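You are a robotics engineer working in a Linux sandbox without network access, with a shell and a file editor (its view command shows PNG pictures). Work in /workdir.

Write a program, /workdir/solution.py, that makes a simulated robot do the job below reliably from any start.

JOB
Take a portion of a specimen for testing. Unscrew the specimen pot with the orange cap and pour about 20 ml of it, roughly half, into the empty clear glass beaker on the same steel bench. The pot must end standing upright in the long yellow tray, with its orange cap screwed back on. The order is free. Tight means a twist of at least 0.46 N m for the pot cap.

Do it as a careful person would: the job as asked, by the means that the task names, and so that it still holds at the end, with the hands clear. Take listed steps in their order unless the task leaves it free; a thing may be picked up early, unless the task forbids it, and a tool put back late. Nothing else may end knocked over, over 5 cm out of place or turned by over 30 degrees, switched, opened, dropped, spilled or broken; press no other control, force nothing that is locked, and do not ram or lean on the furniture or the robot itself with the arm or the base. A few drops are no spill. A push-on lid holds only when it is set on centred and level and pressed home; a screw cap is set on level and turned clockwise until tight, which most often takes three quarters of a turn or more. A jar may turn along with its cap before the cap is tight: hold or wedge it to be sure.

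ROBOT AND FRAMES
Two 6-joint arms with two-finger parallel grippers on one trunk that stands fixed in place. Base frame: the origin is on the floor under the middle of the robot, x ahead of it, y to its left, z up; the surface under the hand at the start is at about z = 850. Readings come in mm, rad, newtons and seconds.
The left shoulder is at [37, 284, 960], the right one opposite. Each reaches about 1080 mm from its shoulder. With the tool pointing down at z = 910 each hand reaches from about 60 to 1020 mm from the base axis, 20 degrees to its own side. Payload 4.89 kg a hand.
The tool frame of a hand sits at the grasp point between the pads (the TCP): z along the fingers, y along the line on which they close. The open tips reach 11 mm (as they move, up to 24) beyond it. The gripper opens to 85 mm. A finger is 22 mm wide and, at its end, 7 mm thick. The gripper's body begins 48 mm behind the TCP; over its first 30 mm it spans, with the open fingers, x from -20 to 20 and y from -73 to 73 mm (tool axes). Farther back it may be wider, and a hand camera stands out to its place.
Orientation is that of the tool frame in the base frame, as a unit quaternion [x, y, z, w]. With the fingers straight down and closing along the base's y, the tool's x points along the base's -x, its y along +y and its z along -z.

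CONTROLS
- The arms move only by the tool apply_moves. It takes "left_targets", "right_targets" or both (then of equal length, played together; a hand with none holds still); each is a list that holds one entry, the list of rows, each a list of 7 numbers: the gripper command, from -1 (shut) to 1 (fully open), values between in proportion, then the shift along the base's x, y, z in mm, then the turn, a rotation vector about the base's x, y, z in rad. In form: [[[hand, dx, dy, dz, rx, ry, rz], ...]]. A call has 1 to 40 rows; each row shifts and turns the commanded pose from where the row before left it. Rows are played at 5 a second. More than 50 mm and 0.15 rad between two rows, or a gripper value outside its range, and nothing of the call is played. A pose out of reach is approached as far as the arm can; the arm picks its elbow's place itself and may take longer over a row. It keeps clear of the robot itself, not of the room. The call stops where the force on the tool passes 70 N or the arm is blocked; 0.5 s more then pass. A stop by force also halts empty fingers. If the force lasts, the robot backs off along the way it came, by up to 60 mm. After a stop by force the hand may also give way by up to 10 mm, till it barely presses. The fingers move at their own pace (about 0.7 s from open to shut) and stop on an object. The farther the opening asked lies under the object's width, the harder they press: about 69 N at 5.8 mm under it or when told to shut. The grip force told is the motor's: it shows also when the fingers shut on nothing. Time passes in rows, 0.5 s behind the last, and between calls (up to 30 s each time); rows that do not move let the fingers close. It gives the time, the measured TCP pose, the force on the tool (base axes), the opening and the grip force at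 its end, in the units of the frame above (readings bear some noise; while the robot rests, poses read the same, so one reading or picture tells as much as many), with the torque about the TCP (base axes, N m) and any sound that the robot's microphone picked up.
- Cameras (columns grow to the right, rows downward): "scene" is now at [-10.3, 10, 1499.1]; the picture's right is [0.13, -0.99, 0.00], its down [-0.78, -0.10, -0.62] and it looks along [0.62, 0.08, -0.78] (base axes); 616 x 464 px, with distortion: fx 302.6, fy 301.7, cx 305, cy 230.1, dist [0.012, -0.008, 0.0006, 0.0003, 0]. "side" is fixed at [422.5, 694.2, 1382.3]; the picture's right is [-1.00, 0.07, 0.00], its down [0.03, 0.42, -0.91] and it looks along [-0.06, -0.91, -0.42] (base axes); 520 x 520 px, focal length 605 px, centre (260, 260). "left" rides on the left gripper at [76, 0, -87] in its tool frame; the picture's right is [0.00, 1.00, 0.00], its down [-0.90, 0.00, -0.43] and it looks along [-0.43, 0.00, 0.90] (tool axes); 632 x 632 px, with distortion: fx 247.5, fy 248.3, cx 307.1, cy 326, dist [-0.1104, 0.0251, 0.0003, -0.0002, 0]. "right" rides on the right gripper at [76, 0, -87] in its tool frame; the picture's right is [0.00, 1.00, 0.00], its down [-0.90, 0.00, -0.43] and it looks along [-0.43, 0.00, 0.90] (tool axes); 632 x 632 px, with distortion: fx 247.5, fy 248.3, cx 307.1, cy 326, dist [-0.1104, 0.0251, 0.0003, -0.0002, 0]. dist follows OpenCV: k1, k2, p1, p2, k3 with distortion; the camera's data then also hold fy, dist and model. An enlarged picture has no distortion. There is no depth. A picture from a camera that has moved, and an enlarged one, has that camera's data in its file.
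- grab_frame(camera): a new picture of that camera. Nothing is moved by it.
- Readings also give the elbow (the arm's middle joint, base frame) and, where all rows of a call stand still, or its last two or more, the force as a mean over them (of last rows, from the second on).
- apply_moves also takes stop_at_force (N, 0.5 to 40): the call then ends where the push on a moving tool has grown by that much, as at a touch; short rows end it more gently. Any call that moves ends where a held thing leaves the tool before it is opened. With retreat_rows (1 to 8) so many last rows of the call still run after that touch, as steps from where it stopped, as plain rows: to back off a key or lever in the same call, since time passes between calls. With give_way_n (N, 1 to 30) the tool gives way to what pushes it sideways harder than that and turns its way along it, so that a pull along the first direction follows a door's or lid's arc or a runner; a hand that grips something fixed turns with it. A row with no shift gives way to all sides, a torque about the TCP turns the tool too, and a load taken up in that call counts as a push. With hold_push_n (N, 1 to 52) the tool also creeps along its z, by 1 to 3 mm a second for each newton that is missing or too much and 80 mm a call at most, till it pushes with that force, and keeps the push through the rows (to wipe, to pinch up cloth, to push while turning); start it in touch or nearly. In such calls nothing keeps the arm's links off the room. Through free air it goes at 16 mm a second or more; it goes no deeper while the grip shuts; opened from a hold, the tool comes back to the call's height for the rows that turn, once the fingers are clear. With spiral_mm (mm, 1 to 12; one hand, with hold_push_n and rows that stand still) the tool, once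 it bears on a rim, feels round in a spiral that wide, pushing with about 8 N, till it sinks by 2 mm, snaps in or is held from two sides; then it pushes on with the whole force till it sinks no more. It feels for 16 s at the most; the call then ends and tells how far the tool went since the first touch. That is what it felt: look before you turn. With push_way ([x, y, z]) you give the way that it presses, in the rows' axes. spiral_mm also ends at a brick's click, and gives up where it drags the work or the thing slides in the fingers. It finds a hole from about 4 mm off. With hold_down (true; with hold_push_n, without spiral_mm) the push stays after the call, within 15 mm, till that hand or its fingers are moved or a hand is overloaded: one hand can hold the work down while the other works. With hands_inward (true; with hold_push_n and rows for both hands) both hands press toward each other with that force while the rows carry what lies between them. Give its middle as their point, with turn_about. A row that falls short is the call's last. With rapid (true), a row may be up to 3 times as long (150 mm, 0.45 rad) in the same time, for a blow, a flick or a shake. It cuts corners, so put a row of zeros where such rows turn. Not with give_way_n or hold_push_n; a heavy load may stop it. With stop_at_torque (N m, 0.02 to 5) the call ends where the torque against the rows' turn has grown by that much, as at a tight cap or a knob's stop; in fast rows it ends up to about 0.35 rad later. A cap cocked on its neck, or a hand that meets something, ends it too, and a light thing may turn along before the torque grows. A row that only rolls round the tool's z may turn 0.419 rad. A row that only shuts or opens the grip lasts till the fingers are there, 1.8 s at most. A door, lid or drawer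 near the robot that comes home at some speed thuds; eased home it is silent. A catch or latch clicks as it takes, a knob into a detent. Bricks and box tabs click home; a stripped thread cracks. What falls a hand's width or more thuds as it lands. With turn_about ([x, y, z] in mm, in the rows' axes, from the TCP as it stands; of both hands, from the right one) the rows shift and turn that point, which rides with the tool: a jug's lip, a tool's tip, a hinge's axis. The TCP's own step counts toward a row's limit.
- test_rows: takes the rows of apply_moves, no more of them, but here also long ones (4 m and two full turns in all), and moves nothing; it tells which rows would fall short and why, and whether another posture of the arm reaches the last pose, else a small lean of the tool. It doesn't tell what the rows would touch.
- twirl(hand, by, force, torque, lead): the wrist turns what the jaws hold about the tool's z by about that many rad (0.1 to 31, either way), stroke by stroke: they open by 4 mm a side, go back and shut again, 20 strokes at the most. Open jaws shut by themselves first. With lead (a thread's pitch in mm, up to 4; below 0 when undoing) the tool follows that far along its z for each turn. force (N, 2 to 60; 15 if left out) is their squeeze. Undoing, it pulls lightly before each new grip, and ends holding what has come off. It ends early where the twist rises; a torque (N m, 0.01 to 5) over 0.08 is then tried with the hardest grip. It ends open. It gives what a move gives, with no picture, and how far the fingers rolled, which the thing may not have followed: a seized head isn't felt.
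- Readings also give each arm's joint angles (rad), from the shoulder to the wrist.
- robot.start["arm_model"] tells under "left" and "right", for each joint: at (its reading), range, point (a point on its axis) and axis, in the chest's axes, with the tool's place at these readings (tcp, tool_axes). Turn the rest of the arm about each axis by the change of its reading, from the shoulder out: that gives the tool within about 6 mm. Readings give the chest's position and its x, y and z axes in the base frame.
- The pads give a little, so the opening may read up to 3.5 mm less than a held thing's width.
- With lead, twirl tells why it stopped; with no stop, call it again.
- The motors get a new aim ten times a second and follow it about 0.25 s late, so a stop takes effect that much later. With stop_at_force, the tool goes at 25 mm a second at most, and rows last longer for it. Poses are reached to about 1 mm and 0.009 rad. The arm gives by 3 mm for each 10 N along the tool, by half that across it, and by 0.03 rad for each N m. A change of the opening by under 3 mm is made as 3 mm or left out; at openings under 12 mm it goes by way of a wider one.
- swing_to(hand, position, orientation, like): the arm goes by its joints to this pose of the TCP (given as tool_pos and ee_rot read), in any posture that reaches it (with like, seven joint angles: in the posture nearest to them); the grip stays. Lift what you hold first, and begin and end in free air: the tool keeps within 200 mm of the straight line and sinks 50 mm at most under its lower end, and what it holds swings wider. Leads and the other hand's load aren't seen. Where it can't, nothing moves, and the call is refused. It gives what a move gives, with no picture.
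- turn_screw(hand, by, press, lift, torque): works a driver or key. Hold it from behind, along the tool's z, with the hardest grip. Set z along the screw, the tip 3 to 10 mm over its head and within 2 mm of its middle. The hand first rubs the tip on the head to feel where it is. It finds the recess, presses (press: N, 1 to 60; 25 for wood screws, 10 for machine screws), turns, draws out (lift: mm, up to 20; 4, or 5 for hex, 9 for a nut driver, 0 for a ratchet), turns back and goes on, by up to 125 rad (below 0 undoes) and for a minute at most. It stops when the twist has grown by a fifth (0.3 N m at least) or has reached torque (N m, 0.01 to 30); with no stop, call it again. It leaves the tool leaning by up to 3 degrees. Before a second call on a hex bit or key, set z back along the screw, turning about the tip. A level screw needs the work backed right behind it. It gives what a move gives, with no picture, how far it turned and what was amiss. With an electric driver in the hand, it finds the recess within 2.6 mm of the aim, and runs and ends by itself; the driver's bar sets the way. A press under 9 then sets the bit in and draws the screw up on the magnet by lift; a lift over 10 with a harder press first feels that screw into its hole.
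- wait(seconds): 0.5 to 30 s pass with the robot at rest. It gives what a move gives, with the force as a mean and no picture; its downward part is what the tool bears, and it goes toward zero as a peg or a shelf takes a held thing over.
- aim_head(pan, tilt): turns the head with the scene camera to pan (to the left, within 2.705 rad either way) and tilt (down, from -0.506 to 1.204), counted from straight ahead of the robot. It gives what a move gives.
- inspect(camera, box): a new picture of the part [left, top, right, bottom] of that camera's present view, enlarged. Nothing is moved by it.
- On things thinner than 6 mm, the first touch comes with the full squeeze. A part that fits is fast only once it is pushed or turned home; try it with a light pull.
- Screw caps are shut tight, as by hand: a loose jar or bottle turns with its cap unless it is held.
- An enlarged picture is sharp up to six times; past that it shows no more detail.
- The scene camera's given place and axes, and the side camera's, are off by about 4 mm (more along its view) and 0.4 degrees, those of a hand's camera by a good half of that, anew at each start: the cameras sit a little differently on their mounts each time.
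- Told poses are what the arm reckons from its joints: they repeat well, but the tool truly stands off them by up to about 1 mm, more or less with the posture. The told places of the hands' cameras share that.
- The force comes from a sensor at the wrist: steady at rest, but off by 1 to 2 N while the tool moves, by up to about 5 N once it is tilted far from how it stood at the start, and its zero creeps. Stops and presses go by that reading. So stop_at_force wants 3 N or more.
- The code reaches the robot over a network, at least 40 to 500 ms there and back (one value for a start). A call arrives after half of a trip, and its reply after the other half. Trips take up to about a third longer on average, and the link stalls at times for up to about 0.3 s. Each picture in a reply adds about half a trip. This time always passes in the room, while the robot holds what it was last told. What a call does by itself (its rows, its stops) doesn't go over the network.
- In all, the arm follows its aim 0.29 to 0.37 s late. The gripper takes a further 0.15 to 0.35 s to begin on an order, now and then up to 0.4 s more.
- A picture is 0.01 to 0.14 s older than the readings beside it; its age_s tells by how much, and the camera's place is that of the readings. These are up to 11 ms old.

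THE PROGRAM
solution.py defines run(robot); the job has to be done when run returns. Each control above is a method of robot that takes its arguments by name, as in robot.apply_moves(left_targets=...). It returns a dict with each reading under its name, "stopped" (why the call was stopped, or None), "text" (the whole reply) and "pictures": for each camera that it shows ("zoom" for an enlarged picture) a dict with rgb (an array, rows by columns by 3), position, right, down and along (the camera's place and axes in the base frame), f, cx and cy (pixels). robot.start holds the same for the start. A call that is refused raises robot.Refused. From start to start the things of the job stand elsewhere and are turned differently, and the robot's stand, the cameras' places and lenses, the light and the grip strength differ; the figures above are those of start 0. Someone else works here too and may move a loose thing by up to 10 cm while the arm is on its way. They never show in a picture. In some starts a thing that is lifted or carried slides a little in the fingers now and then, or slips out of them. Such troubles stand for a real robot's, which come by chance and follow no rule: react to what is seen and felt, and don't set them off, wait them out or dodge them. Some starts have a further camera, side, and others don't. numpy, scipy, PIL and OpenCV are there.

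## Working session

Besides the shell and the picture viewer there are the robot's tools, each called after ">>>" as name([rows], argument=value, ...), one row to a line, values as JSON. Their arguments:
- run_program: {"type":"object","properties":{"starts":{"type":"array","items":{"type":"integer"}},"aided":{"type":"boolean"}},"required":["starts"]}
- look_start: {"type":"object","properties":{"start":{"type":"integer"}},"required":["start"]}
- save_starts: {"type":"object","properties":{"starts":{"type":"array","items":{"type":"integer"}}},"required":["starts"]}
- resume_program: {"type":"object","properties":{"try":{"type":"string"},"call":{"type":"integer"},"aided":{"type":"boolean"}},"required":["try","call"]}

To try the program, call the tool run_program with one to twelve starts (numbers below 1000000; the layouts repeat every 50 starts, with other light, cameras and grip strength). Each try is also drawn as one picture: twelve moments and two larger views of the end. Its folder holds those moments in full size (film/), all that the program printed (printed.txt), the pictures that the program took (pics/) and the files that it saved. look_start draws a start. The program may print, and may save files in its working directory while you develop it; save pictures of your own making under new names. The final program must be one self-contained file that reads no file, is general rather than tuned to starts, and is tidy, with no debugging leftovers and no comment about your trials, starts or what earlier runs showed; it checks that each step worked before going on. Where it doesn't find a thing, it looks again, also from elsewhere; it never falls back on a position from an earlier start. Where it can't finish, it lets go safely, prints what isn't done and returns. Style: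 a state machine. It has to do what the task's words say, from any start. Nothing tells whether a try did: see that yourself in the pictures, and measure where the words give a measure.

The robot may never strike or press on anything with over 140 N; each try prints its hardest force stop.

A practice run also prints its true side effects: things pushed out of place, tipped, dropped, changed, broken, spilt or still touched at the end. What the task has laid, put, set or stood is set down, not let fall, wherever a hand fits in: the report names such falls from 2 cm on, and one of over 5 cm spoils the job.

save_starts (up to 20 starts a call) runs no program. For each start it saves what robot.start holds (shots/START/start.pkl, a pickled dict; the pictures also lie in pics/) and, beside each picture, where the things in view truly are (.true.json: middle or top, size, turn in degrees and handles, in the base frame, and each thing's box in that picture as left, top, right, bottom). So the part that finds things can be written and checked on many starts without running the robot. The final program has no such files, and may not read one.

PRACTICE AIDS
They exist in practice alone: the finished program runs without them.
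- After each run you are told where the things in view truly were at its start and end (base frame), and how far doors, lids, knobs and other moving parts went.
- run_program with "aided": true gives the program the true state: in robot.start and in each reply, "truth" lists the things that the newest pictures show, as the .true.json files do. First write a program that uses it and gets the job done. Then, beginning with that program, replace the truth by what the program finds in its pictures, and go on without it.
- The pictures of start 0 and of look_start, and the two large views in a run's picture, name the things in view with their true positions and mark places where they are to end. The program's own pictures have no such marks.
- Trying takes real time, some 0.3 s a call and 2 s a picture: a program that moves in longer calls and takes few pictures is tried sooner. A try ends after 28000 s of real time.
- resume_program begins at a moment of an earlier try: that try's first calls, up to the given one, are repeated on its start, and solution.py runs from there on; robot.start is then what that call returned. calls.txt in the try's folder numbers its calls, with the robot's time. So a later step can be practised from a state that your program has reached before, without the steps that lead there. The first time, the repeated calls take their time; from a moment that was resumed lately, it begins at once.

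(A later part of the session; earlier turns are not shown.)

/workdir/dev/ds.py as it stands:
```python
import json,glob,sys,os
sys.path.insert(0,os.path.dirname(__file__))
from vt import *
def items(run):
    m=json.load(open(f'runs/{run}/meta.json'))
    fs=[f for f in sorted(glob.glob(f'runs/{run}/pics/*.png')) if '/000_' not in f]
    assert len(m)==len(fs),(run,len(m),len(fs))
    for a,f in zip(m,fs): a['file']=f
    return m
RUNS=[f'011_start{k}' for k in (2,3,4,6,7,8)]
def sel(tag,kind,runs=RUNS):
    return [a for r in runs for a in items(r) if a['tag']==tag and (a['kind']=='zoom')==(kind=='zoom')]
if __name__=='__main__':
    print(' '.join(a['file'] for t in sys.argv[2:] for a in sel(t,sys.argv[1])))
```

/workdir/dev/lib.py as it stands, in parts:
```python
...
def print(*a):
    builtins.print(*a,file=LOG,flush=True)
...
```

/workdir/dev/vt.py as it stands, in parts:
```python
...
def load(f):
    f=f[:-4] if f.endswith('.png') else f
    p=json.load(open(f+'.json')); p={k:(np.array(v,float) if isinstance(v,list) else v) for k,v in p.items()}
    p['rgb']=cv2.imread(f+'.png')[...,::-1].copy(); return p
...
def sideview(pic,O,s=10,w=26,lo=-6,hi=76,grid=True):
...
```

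View /workdir/view/a.png

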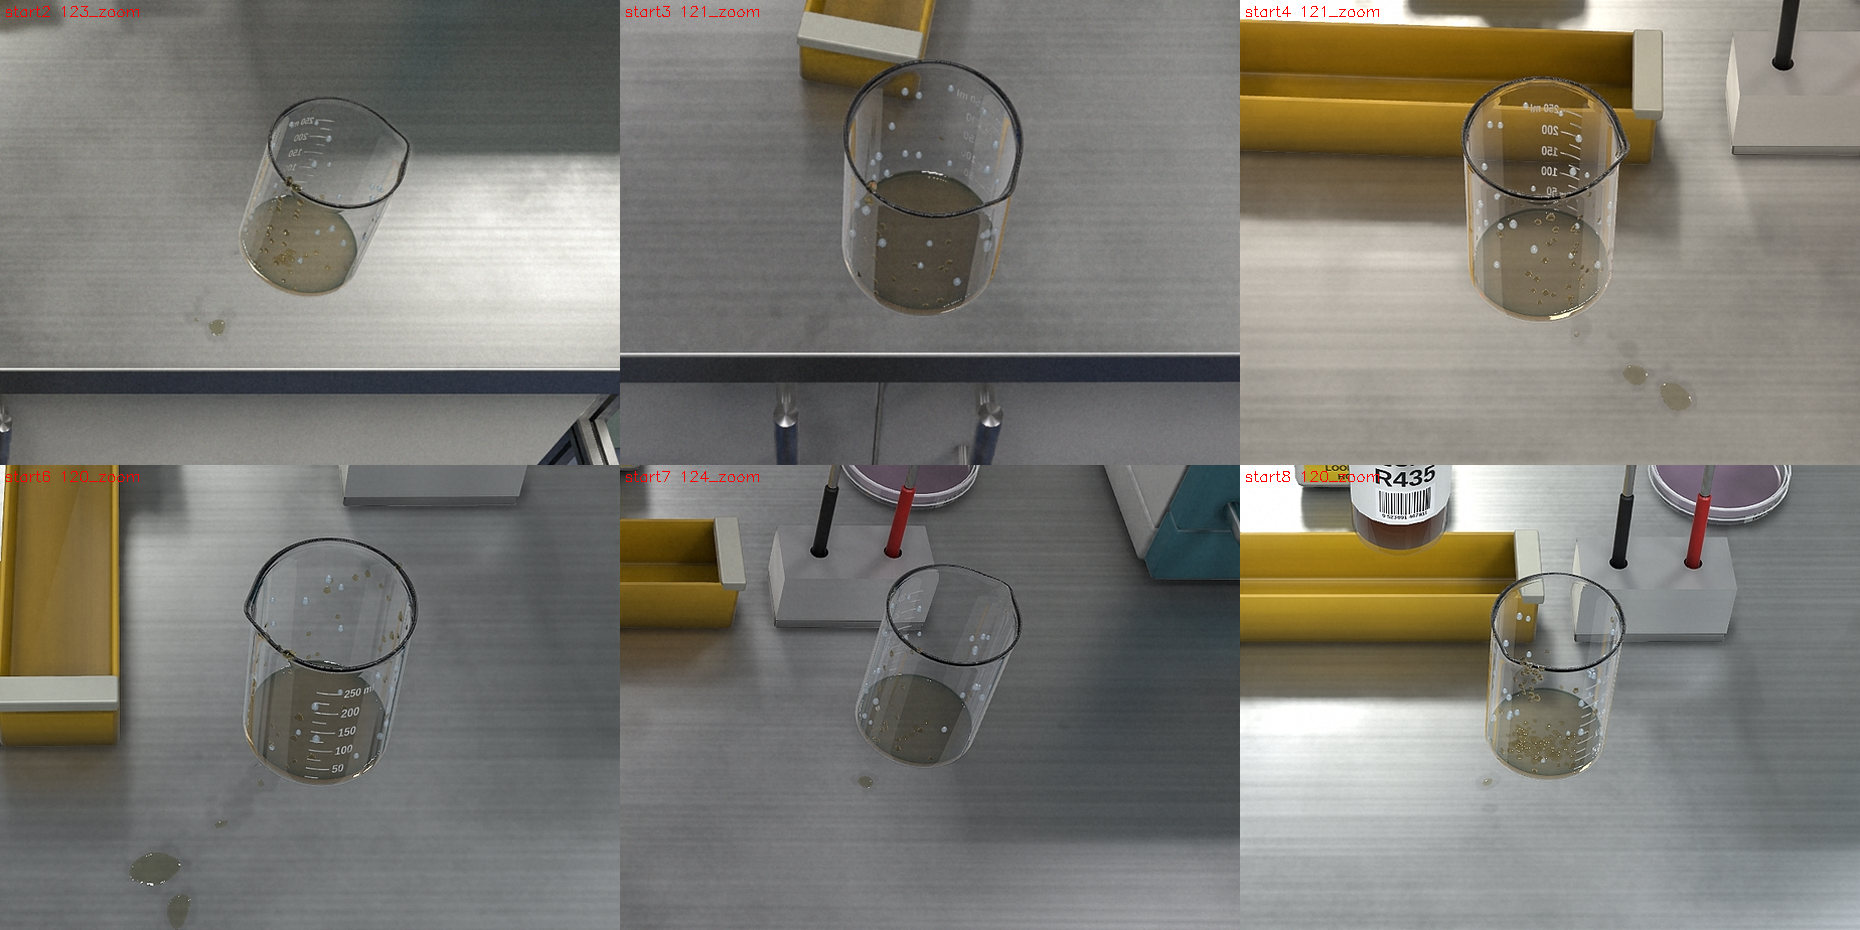

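View /workdir/view/b.png

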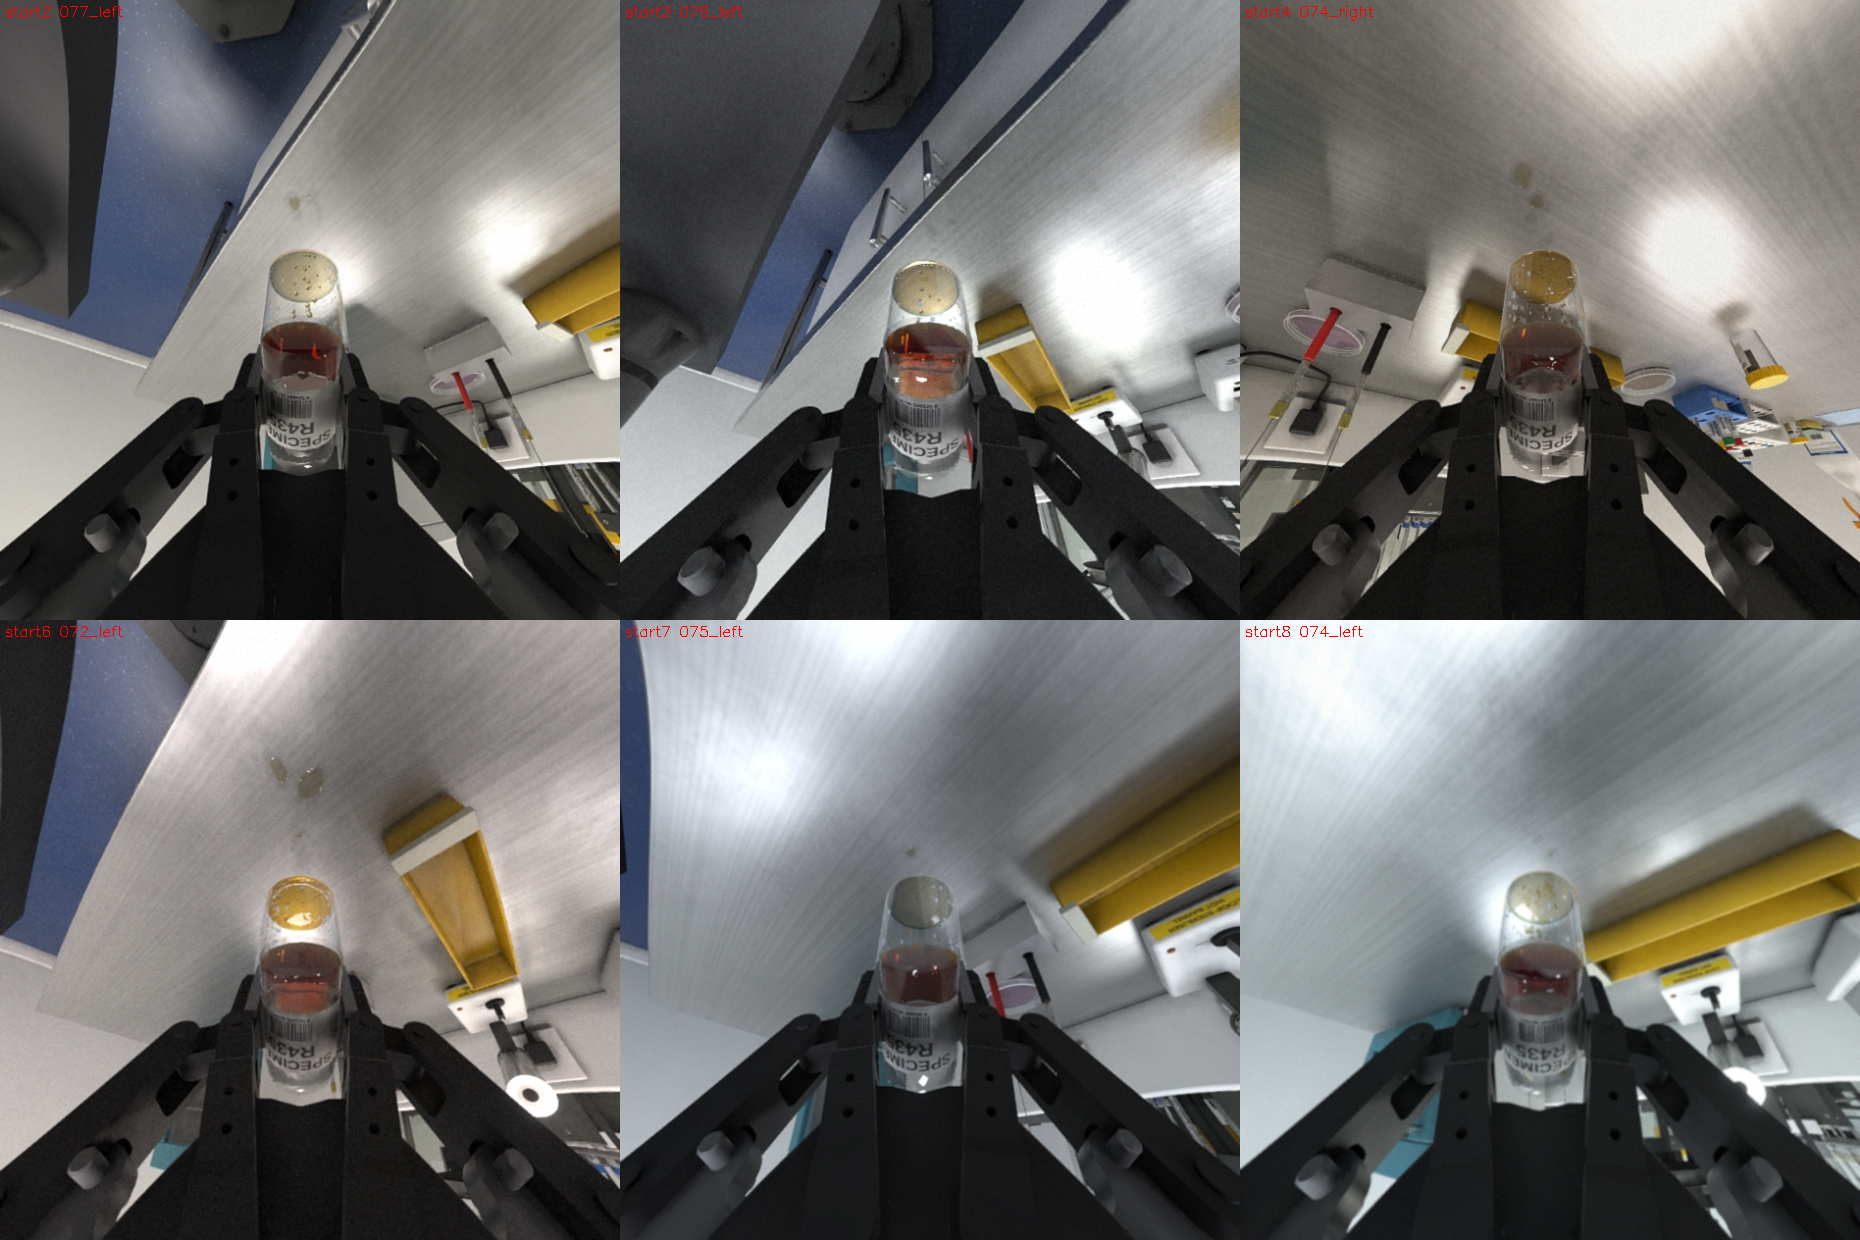

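```bash
cd /workdir && cat > dev/g1.py <<'E'
import sys; sys.path.insert(0,'dev')
from ds import *
rows=[]
for r in RUNS:
    ims=[]
    for a in sel('gauge','zoom',[r]):
        p=load(a['file']); t=[t for t in a['truth'] if t['name']=='specimen pot' and t['centre'][2]>1000][0]
        O=np.array(t['centre'],float)-[0,0,34]
        ims.append(sideview(p,O,s=6,w=25))
    rows.append(np.hstack(ims))
cv2.imwrite('view/a.png',np.vstack(rows[:3])); cv2.imwrite('view/b.png',np.vstack(rows[3:]))
E
python3 dev/g1.py
```

```text
(no output)
```

View /workdir/view/a.png

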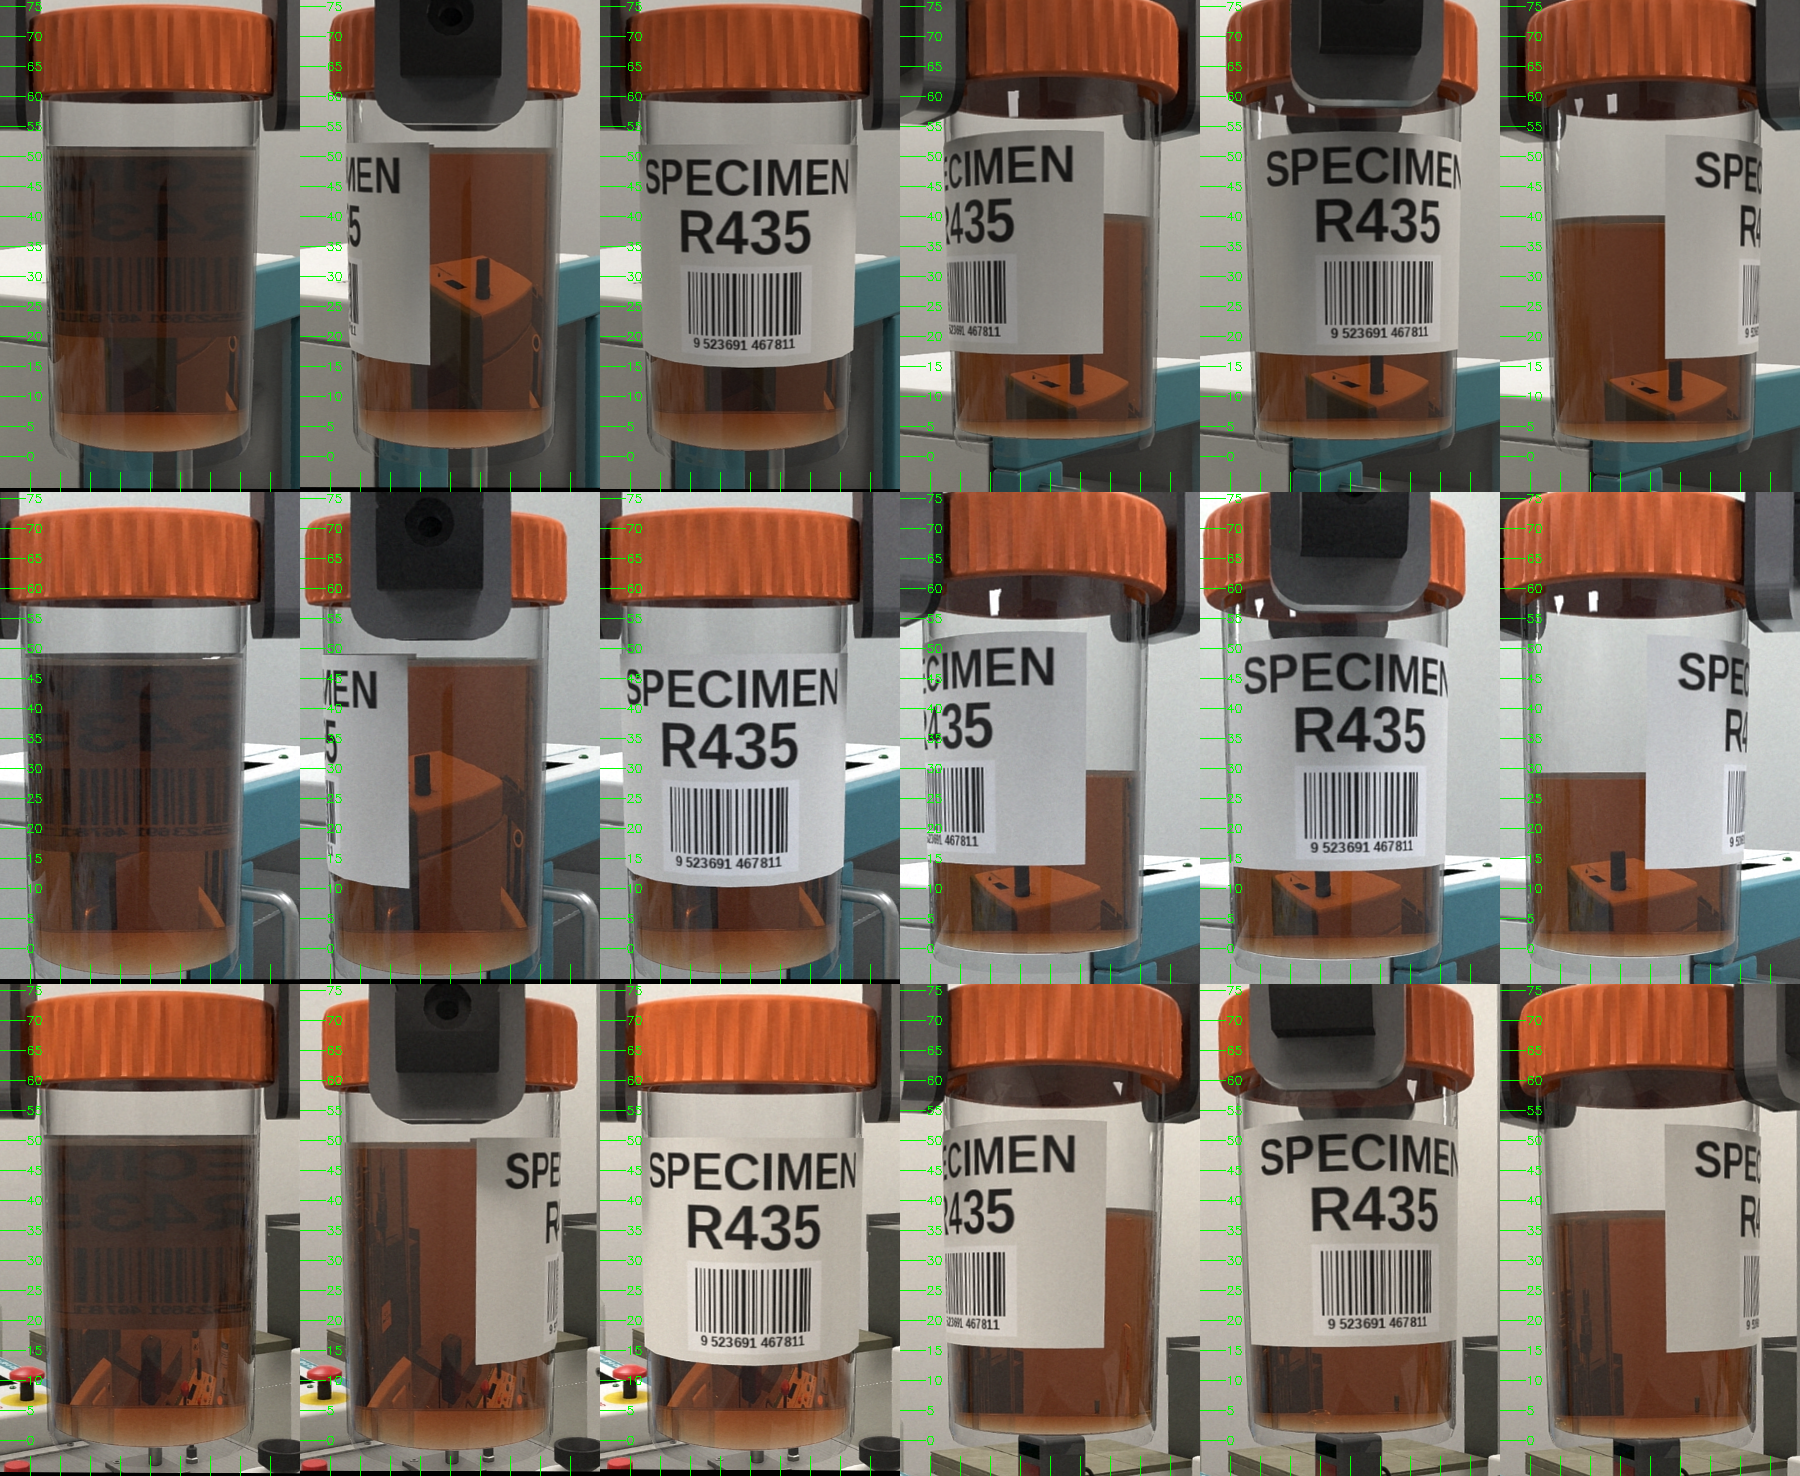

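View /workdir/view/b.png

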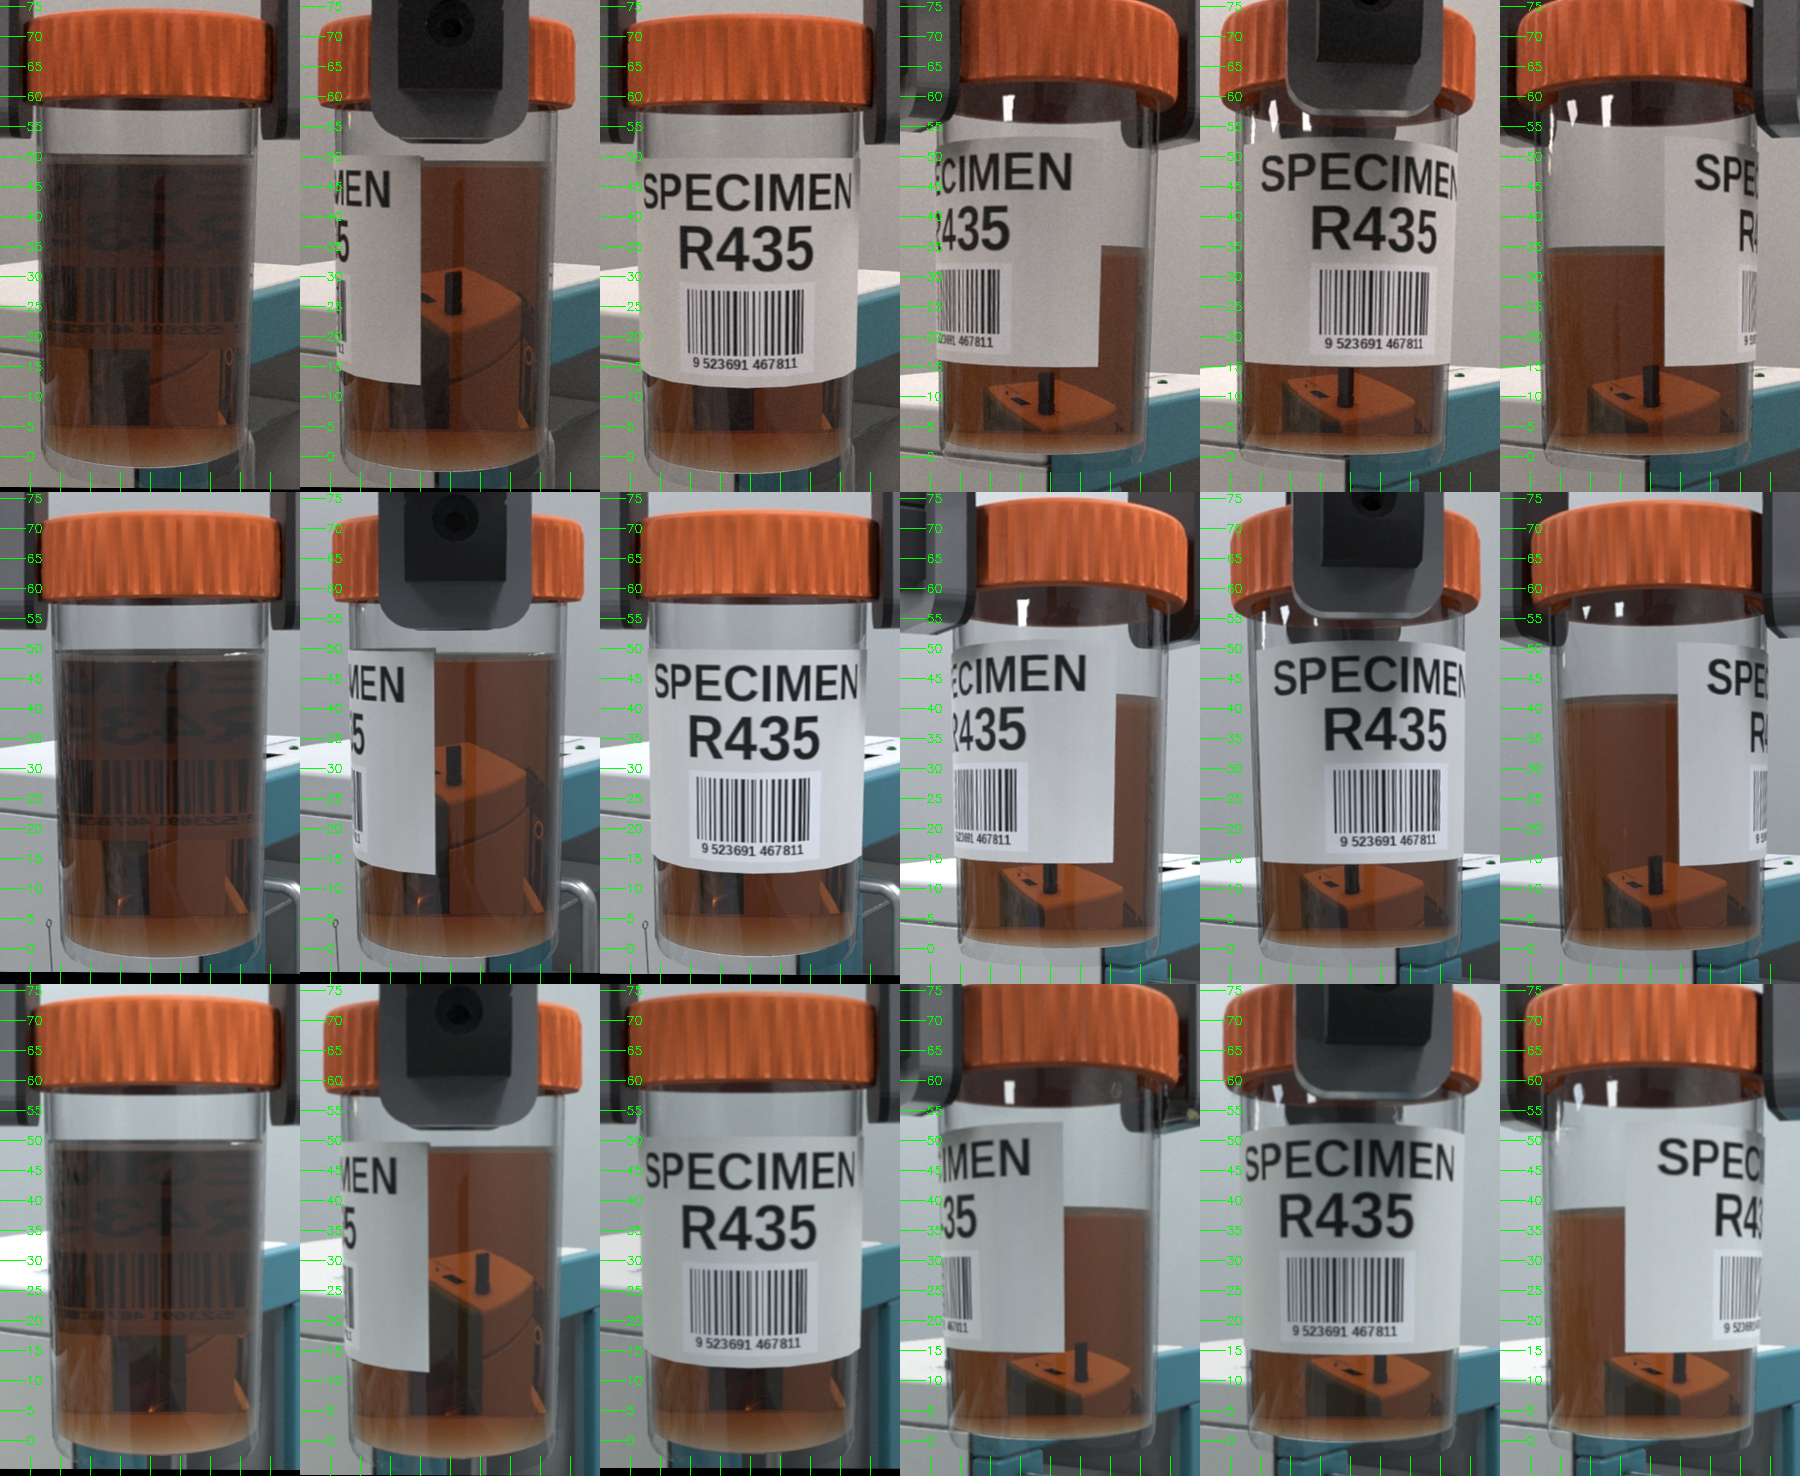

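```bash
cd /workdir && for k in 3 4 6 7 8; do echo == $k; grep -E "IN |TOP|touch|spiral|placed|break" runs/011_start$k/log.txt | cut -c1-150; done; python3 - <<'E'
import numpy as np
z=np.arange(3.4,68,0.05)+0.025
r=np.where(z<58,15.85+0.021*(z-3.5),16.4)
def V(h): return (np.pi*r*r)[z<h].sum()*0.05/1000
def rem(th,d):
    t=np.radians(th)
    # liquid where x > x0(z); lip at x=16.4,z=68
    x0=16.4-((68-z)*np.cos(t)+d)/np.sin(t); c=np.clip(x0/r,-1,1)
    return (r*r*(np.arccos(c)-c*np.sqrt(1-c*c))).sum()*0.05/1000
hs=np.arange(4,68,0.1); Vs=np.array([V(h) for h in hs])
print(V(50))
for th in (45,48,50,55,61,64,66,68,69,70,71,72,74):
    print(th,[ (round(rem(th,d),1),round(np.interp(rem(th,d),Vs,hs),1)) for d in (0,1,2)])
E
```

```text
== 3
19.4 grip IN right pot  [0.4, -0.1, 10.2] tilt 0 (hand 0.0) yaw 90 41.8 53.7
49.8 hold IN left spec [-3.8, -0.4, -0.6] tilt 0 (hand 0.0) yaw -150 34.6 54.3
break [0.19, -0.1, -0.85] 54.5
95.2 pour IN left spec [-3.7, -0.1, -2.6] tilt 68 (hand 67.8) yaw -131 33.1 55.3
TOP spec [-3.8, -0.2, -2.5] tilt 68 (hand 67.7) yaw -131
STOPPED stopped in row 9 (right hand): the force on the tool changed by as much as was asked; the commanded pose now lies on the row's line, as far al
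touch [ 0.3  0.1 -1.4]  spec[391, 1, 1172] y-132 t1 z[1138, 1207] pot [391, 1, 1206] y-177 t1 z[1199, 1213]
spiral [ 1.8  2.5 -2.7] [1.1, 2.4, 0.4]  spec[392, 3, 1171] y-132 t0 z[1137, 1205] pot [392, 3, 1205] y-177 t0 z[1198, 1211]
STOPPED stopped in row 34 (right hand): the torque grew by the amount asked; the commanded pose is now the measured one
STOPPED stopped in row 19 (right hand): the force on the tool changed by as much as was asked; the commanded pose now lies on the row's line, as far a
placed [508.  -48.4 929.8]  spec[508, -48, 888] y-91 t0 z[854, 922] pot [508, -48, 919] y-39 t0 z[912, 925]
== 4
16.2 grip IN left pot  [-0.9, -0.1, 10.5] tilt 0 (hand 0.2) yaw 90 41.6 57.9
43.6 hold IN right spec [-5.0, -0.7, -0.4] tilt 0 (hand 0.0) yaw -30 34.4 58.0
break [-0.03, 0.03, -0.84] 56.5
TOP spec [-4.1, -0.2, -1.8] tilt 64 (hand 63.7) yaw -52
STOPPED stopped in row 6 (left hand): the force on the tool changed by as much as was asked; the commanded pose now lies on the row's line, as far alo
touch [ 0.5 -0.2  5.7]  spec[389, -1, 1173] y-16 t1 z[1139, 1207] pot [390, -1, 1213] y-57 t0 z[1206, 1220]
STOPPED stopped in row 3 (left hand): it sank and bears again, or is held from two sides; the commanded pose is now the measured one
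spiral [-0.4  1.2 -2.9] [-0.9, 1.4, -7.0]  spec[389, 0, 1171] y-16 t1 z[1137, 1205] pot [390, 0, 1205] y-57 t1 z[1198, 1211]
STOPPED stopped in row 34 (left hand): the torque grew by the amount asked; the commanded pose is now the measured one
133.3 release IN left pot  [-0.6, 0.6, 12.7] tilt 0 (hand 0.3) yaw 38 41.2 57.1
STOPPED stopped in row 20 (left hand): the force on the tool changed by as much as was asked; the commanded pose now lies on the row's line, as far al
placed [579.1  54.1 931.2]  spec[580, 54, 888] y20 t1 z[854, 922] pot [580, 54, 919] y74 t1 z[912, 926]
== 6
12.9 grip IN right pot  [-0.2, -0.4, 10.7] tilt 0 (hand 0.2) yaw 90 41.6 55.4
36.5 hold IN left spec [-5.0, -0.4, 0.4] tilt 0 (hand 0.2) yaw -150 34.3 55.7
break [0.0, 0.01, -0.84] 55.4
TOP spec [-4.6, -1.0, -0.4] tilt 66 (hand 66.2) yaw -125
79.7 back IN left spec [-5.3, -0.8, -2.3] tilt 21 (hand 24.8) yaw -115 32.8 55.5
STOPPED stopped in row 6 (right hand): the force on the tool changed by as much as was asked; the commanded pose now lies on the row's line, as far al
touch [-0.1  0.   5.6]  spec[390, 0, 1173] y-130 t1 z[1139, 1207] pot [390, 1, 1213] y-180 t0 z[1207, 1220]
STOPPED stopped in row 3 (right hand): it sank and bears again, or is held from two sides; the commanded pose is now the measured one
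spiral [ 0.8 -1.4 -2.5] [0.7, -1.2, -6.4]  spec[390, 0, 1172] y-130 t1 z[1137, 1206] pot [390, 0, 1205] y-180 t1 z[1198, 1212]
STOPPED stopped in row 34 (right hand): the torque grew by the amount asked; the commanded pose is now the measured one
STOPPED stopped in row 19 (right hand): the force on the tool changed by as much as was asked; the commanded pose now lies on the row's line, as far a
placed [525.8  39.  930.2]  spec[525, 39, 888] y-77 t1 z[854, 923] pot [526, 39, 919] y-30 t1 z[912, 926]
== 7
18.0 grip IN right pot  [-0.1, 0.3, 10.7] tilt 0 (hand 0.3) yaw 90 41.6 61.9
47.8 hold IN left spec [-3.7, 0.1, 1.1] tilt 0 (hand 0.2) yaw -150 34.3 62.3
58.4 opencap IN right pot  [-2.0, 0.3, 11.7] tilt 0 (hand 0.3) yaw -150 41.1 61.6
break [0.23, 0.03, -0.84] 61.8
72.2 capaway IN right pot  [-1.3, 0.4, 9.7] tilt 0 (hand 0.5) yaw 178 40.8 60.7
78.6 beaker IN left spec [-4.4, 0.2, -1.5] tilt 31 (hand 33.0) yaw -122 32.8 53.3
91.4 pour IN left spec [-5.6, -0.2, -4.3] tilt 61 (hand 67.9) yaw -128 32.8 52.3
TOP spec [-5.7, -0.1, -4.8] tilt 61 (hand 67.8) yaw -128
105.8 back IN left spec [-6.1, -0.3, -7.1] tilt 10 (hand 0.3) yaw -131 32.8 52.4
STOPPED stopped in row 7 (right hand): the force on the tool changed by as much as was asked; the commanded pose now lies on the row's line, as far al
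touch [-0.5  0.5  4.1]  spec[391, -2, 1172] y-130 t0 z[1138, 1206] pot [389, 0, 1213] y179 t1 z[1206, 1219]
STOPPED stopped in row 3 (right hand): it sank and bears again, or is held from two sides; the commanded pose is now the measured one
spiral [ 1.3 -1.5 -4.5] [1.2, -1.8, -6.2]  spec[391, -2, 1170] y-130 t1 z[1136, 1205] pot [391, -2, 1204] y178 t1 z[1197, 1211]
STOPPED stopped in row 34 (right hand): the torque grew by the amount asked; the commanded pose is now the measured one
147.4 release IN right pot  [0.4, -1.0, 10.8] tilt 0 (hand 0.7) yaw -87 41.1 62.7
STOPPED stopped in row 20 (right hand): the force on the tool changed by as much as was asked; the commanded pose now lies on the row's line, as far a
placed [580.1  -9.5 929.8]  spec[580, -10, 888] y-167 t1 z[854, 923] pot [580, -10, 919] y-124 t1 z[912, 926]
== 8
15.1 grip IN right pot  [0.4, -0.1, 10.2] tilt 0 (hand 0.0) yaw 90 41.7 52.7
39.5 hold IN left spec [-4.4, 0.2, -1.5] tilt 0 (hand 0.2) yaw -150 34.3 52.6
39.5 hold IN right pot  [-1.5, 0.8, 10.6] tilt 0 (hand 0.0) yaw -150 41.7 52.3
48.2 opencap IN right pot  [0.9, -0.4, 10.9] tilt 0 (hand 0.4) yaw -150 41.3 52.1
break [0.0, -0.04, -0.29] 51.6
TOP spec [-4.5, 0.1, -1.4] tilt 64 (hand 64.1) yaw -126
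STOPPED stopped in row 6 (right hand): the force on the tool changed by as much as was asked; the commanded pose now lies on the row's line, as far al
touch [ 0.3 -0.7  6.7]  spec[389, 1, 1174] y-150 t0 z[1140, 1208] pot [390, -1, 1214] y-178 t0 z[1208, 1221]
STOPPED stopped in row 3 (right hand): it sank and bears again, or is held from two sides; the commanded pose is now the measured one
spiral [-0.1  1.3 -1.8] [-0.8, 1.6, -6.8]  spec[389, 1, 1172] y-150 t0 z[1138, 1206] pot [389, 1, 1206] y-178 t0 z[1199, 1212]
STOPPED stopped in row 34 (right hand): the torque grew by the amount asked; the commanded pose is now the measured one
131.9 gauge IN right pot  [-0.5, 0.9, 11.5] tilt 0 (hand 0.1) yaw -14 41.3 52.4
STOPPED stopped in row 20 (right hand): the force on the tool changed by as much as was asked; the commanded pose now lies on the row's line, as far a
placed [630.8  40.5 930.3]  spec[630, 40, 888] y171 t1 z[854, 922] pot [630, 41, 919] y-120 t1 z[912, 926]
39.085968359012845
45 [(np.float64(40.5), np.float64(51.6)), (np.float64(41.7), np.float64(52.9)), (np.float64(42.9), np.float64(54.3))]
48 [(np.float64(38.9), np.float64(49.8)), (np.float64(40.2), np.float64(51.2)), (np.float64(41.5), np.float64(52.7))]
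50 [(np.float64(37.8), np.float64(48.5)), (np.float64(39.1), np.float64(50.0)), (np.float64(40.4), np.float64(51.5))]
55 [(np.float64(34.5), np.float64(44.8)), (np.float64(35.9), np.float64(46.4)), (np.float64(37.4), np.float64(48.1))]
61 [(np.float64(29.3), np.float64(38.8)), (np.float64(31.0), np.float64(40.8)), (np.float64(32.7), np.float64(42.8))]
64 [(np.float64(26.0), np.float64(35.0)), (np.float64(27.9), np.float64(37.2)), (np.float64(29.7), np.float64(39.3))]
66 [(np.float64(23.5), np.float64(32.1)), (np.float64(25.4), np.float64(34.3)), (np.float64(27.4), np.float64(36.6))]
68 [(np.float64(20.9), np.float64(29.1)), (np.float64(22.9), np.float64(31.4)), (np.float64(24.9), np.float64(33.7))]
69 [(np.float64(19.7), np.float64(27.6)), (np.float64(21.6), np.float64(29.9)), (np.float64(23.6), np.float64(32.2))]
70 [(np.float64(18.4), np.float64(26.1)), (np.float64(20.4), np.float64(28.4)), (np.float64(22.3), np.float64(30.7))]
71 [(np.float64(17.2), np.float64(24.6)), (np.float64(19.1), np.float64(26.9)), (np.float64(21.1), np.float64(29.2))]
72 [(np.float64(15.9), np.float64(23.1)), (np.float64(17.8), np.float64(25.4)), (np.float64(19.8), np.float64(27.7))]
74 [(np.float64(13.5), np.float64(20.2)), (np.float64(15.4), np.float64(22.4)), (np.float64(17.3), np.float64(24.7))]
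```

```bash
cd /workdir && python3 - <<'E'
import json,glob
key={}
for n in range(10,34):
    t=json.load(open(glob.glob(f'shots/{n}/pics/*scene.true.json')[0]))
    t=t['things'] if isinstance(t,dict) and 'things' in t else t
    ps=[x for x in t if x['name']=='specimen pot']
    b=[x for x in t if x['name']=='lab beaker']
    print(n,[p['centre'] for p in ps],b and b[0]['centre'])
E
```

```text
10 [[445.0, 50.0, 884.0], [425.0, 230.0, 884.0]] [295.0, -276.0, 897.0]
11 [[445.0, 50.0, 884.0], [425.0, 230.0, 884.0]] [328.0, -2.0, 897.0]
12 [[445.0, 100.0, 884.0], [425.0, 280.0, 884.0]] [362.0, -269.0, 897.0]
13 [[395.0, 100.0, 884.0], [375.0, 280.0, 884.0]] [422.0, -276.0, 897.0]
14 [[445.0, 100.0, 884.0], [425.0, 280.0, 884.0]] [299.0, -90.0, 897.0]
15 [[445.0, 150.0, 884.0], [425.0, 330.0, 884.0]] [417.0, -213.0, 897.0]
16 [[495.0, 50.0, 884.0], [475.0, 230.0, 884.0]] [489.0, -312.0, 897.0]
17 [[445.0, 150.0, 884.0], [425.0, 330.0, 884.0]] [386.0, 57.0, 897.0]
18 [[445.0, 100.0, 884.0], [425.0, 280.0, 884.0]] [308.0, 7.0, 897.0]
19 [[445.0, 100.0, 884.0], [425.0, 280.0, 884.0]] [311.0, -80.0, 897.0]
20 [[495.0, 100.0, 884.0], [475.0, 280.0, 884.0]] [511.0, -201.0, 897.0]
21 [[445.0, 100.0, 884.0], [425.0, 280.0, 884.0]] [356.0, 102.0, 897.0]
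22 [[445.0, 100.0, 884.0], [425.0, 280.0, 884.0]] [335.0, 55.0, 897.0]
23 [[445.0, 100.0, 884.0], [425.0, 280.0, 884.0]] [447.0, -232.0, 897.0]
24 [[445.0, 100.0, 884.0], [425.0, 280.0, 884.0]] [476.0, -291.0, 897.0]
25 [[445.0, 100.0, 884.0]] [320.0, -42.0, 897.0]
26 [[445.0, 100.0, 884.0], [425.0, 280.0, 884.0]] [307.0, 43.0, 897.0]
27 [[445.0, 100.0, 884.0], [425.0, 280.0, 884.0]] [363.0, -209.0, 897.0]
28 [[395.0, 100.0, 884.0], [375.0, 280.0, 884.0]] [288.0, 64.0, 897.0]
29 [[495.0, 100.0, 884.0], [475.0, 280.0, 884.0]] [526.0, 11.0, 897.0]
30 [[495.0, 100.0, 884.0], [475.0, 280.0, 884.0]] [496.0, -265.0, 897.0]
31 [[495.0, 50.0, 884.0], [475.0, 230.0, 884.0]] [355.0, -202.0, 897.0]
32 [[395.0, 100.0, 884.0]] [289.0, -48.0, 897.0]
33 [[445.0, 150.0, 884.0], [425.0, 330.0, 884.0]] [373.0, -32.0, 897.0]
```

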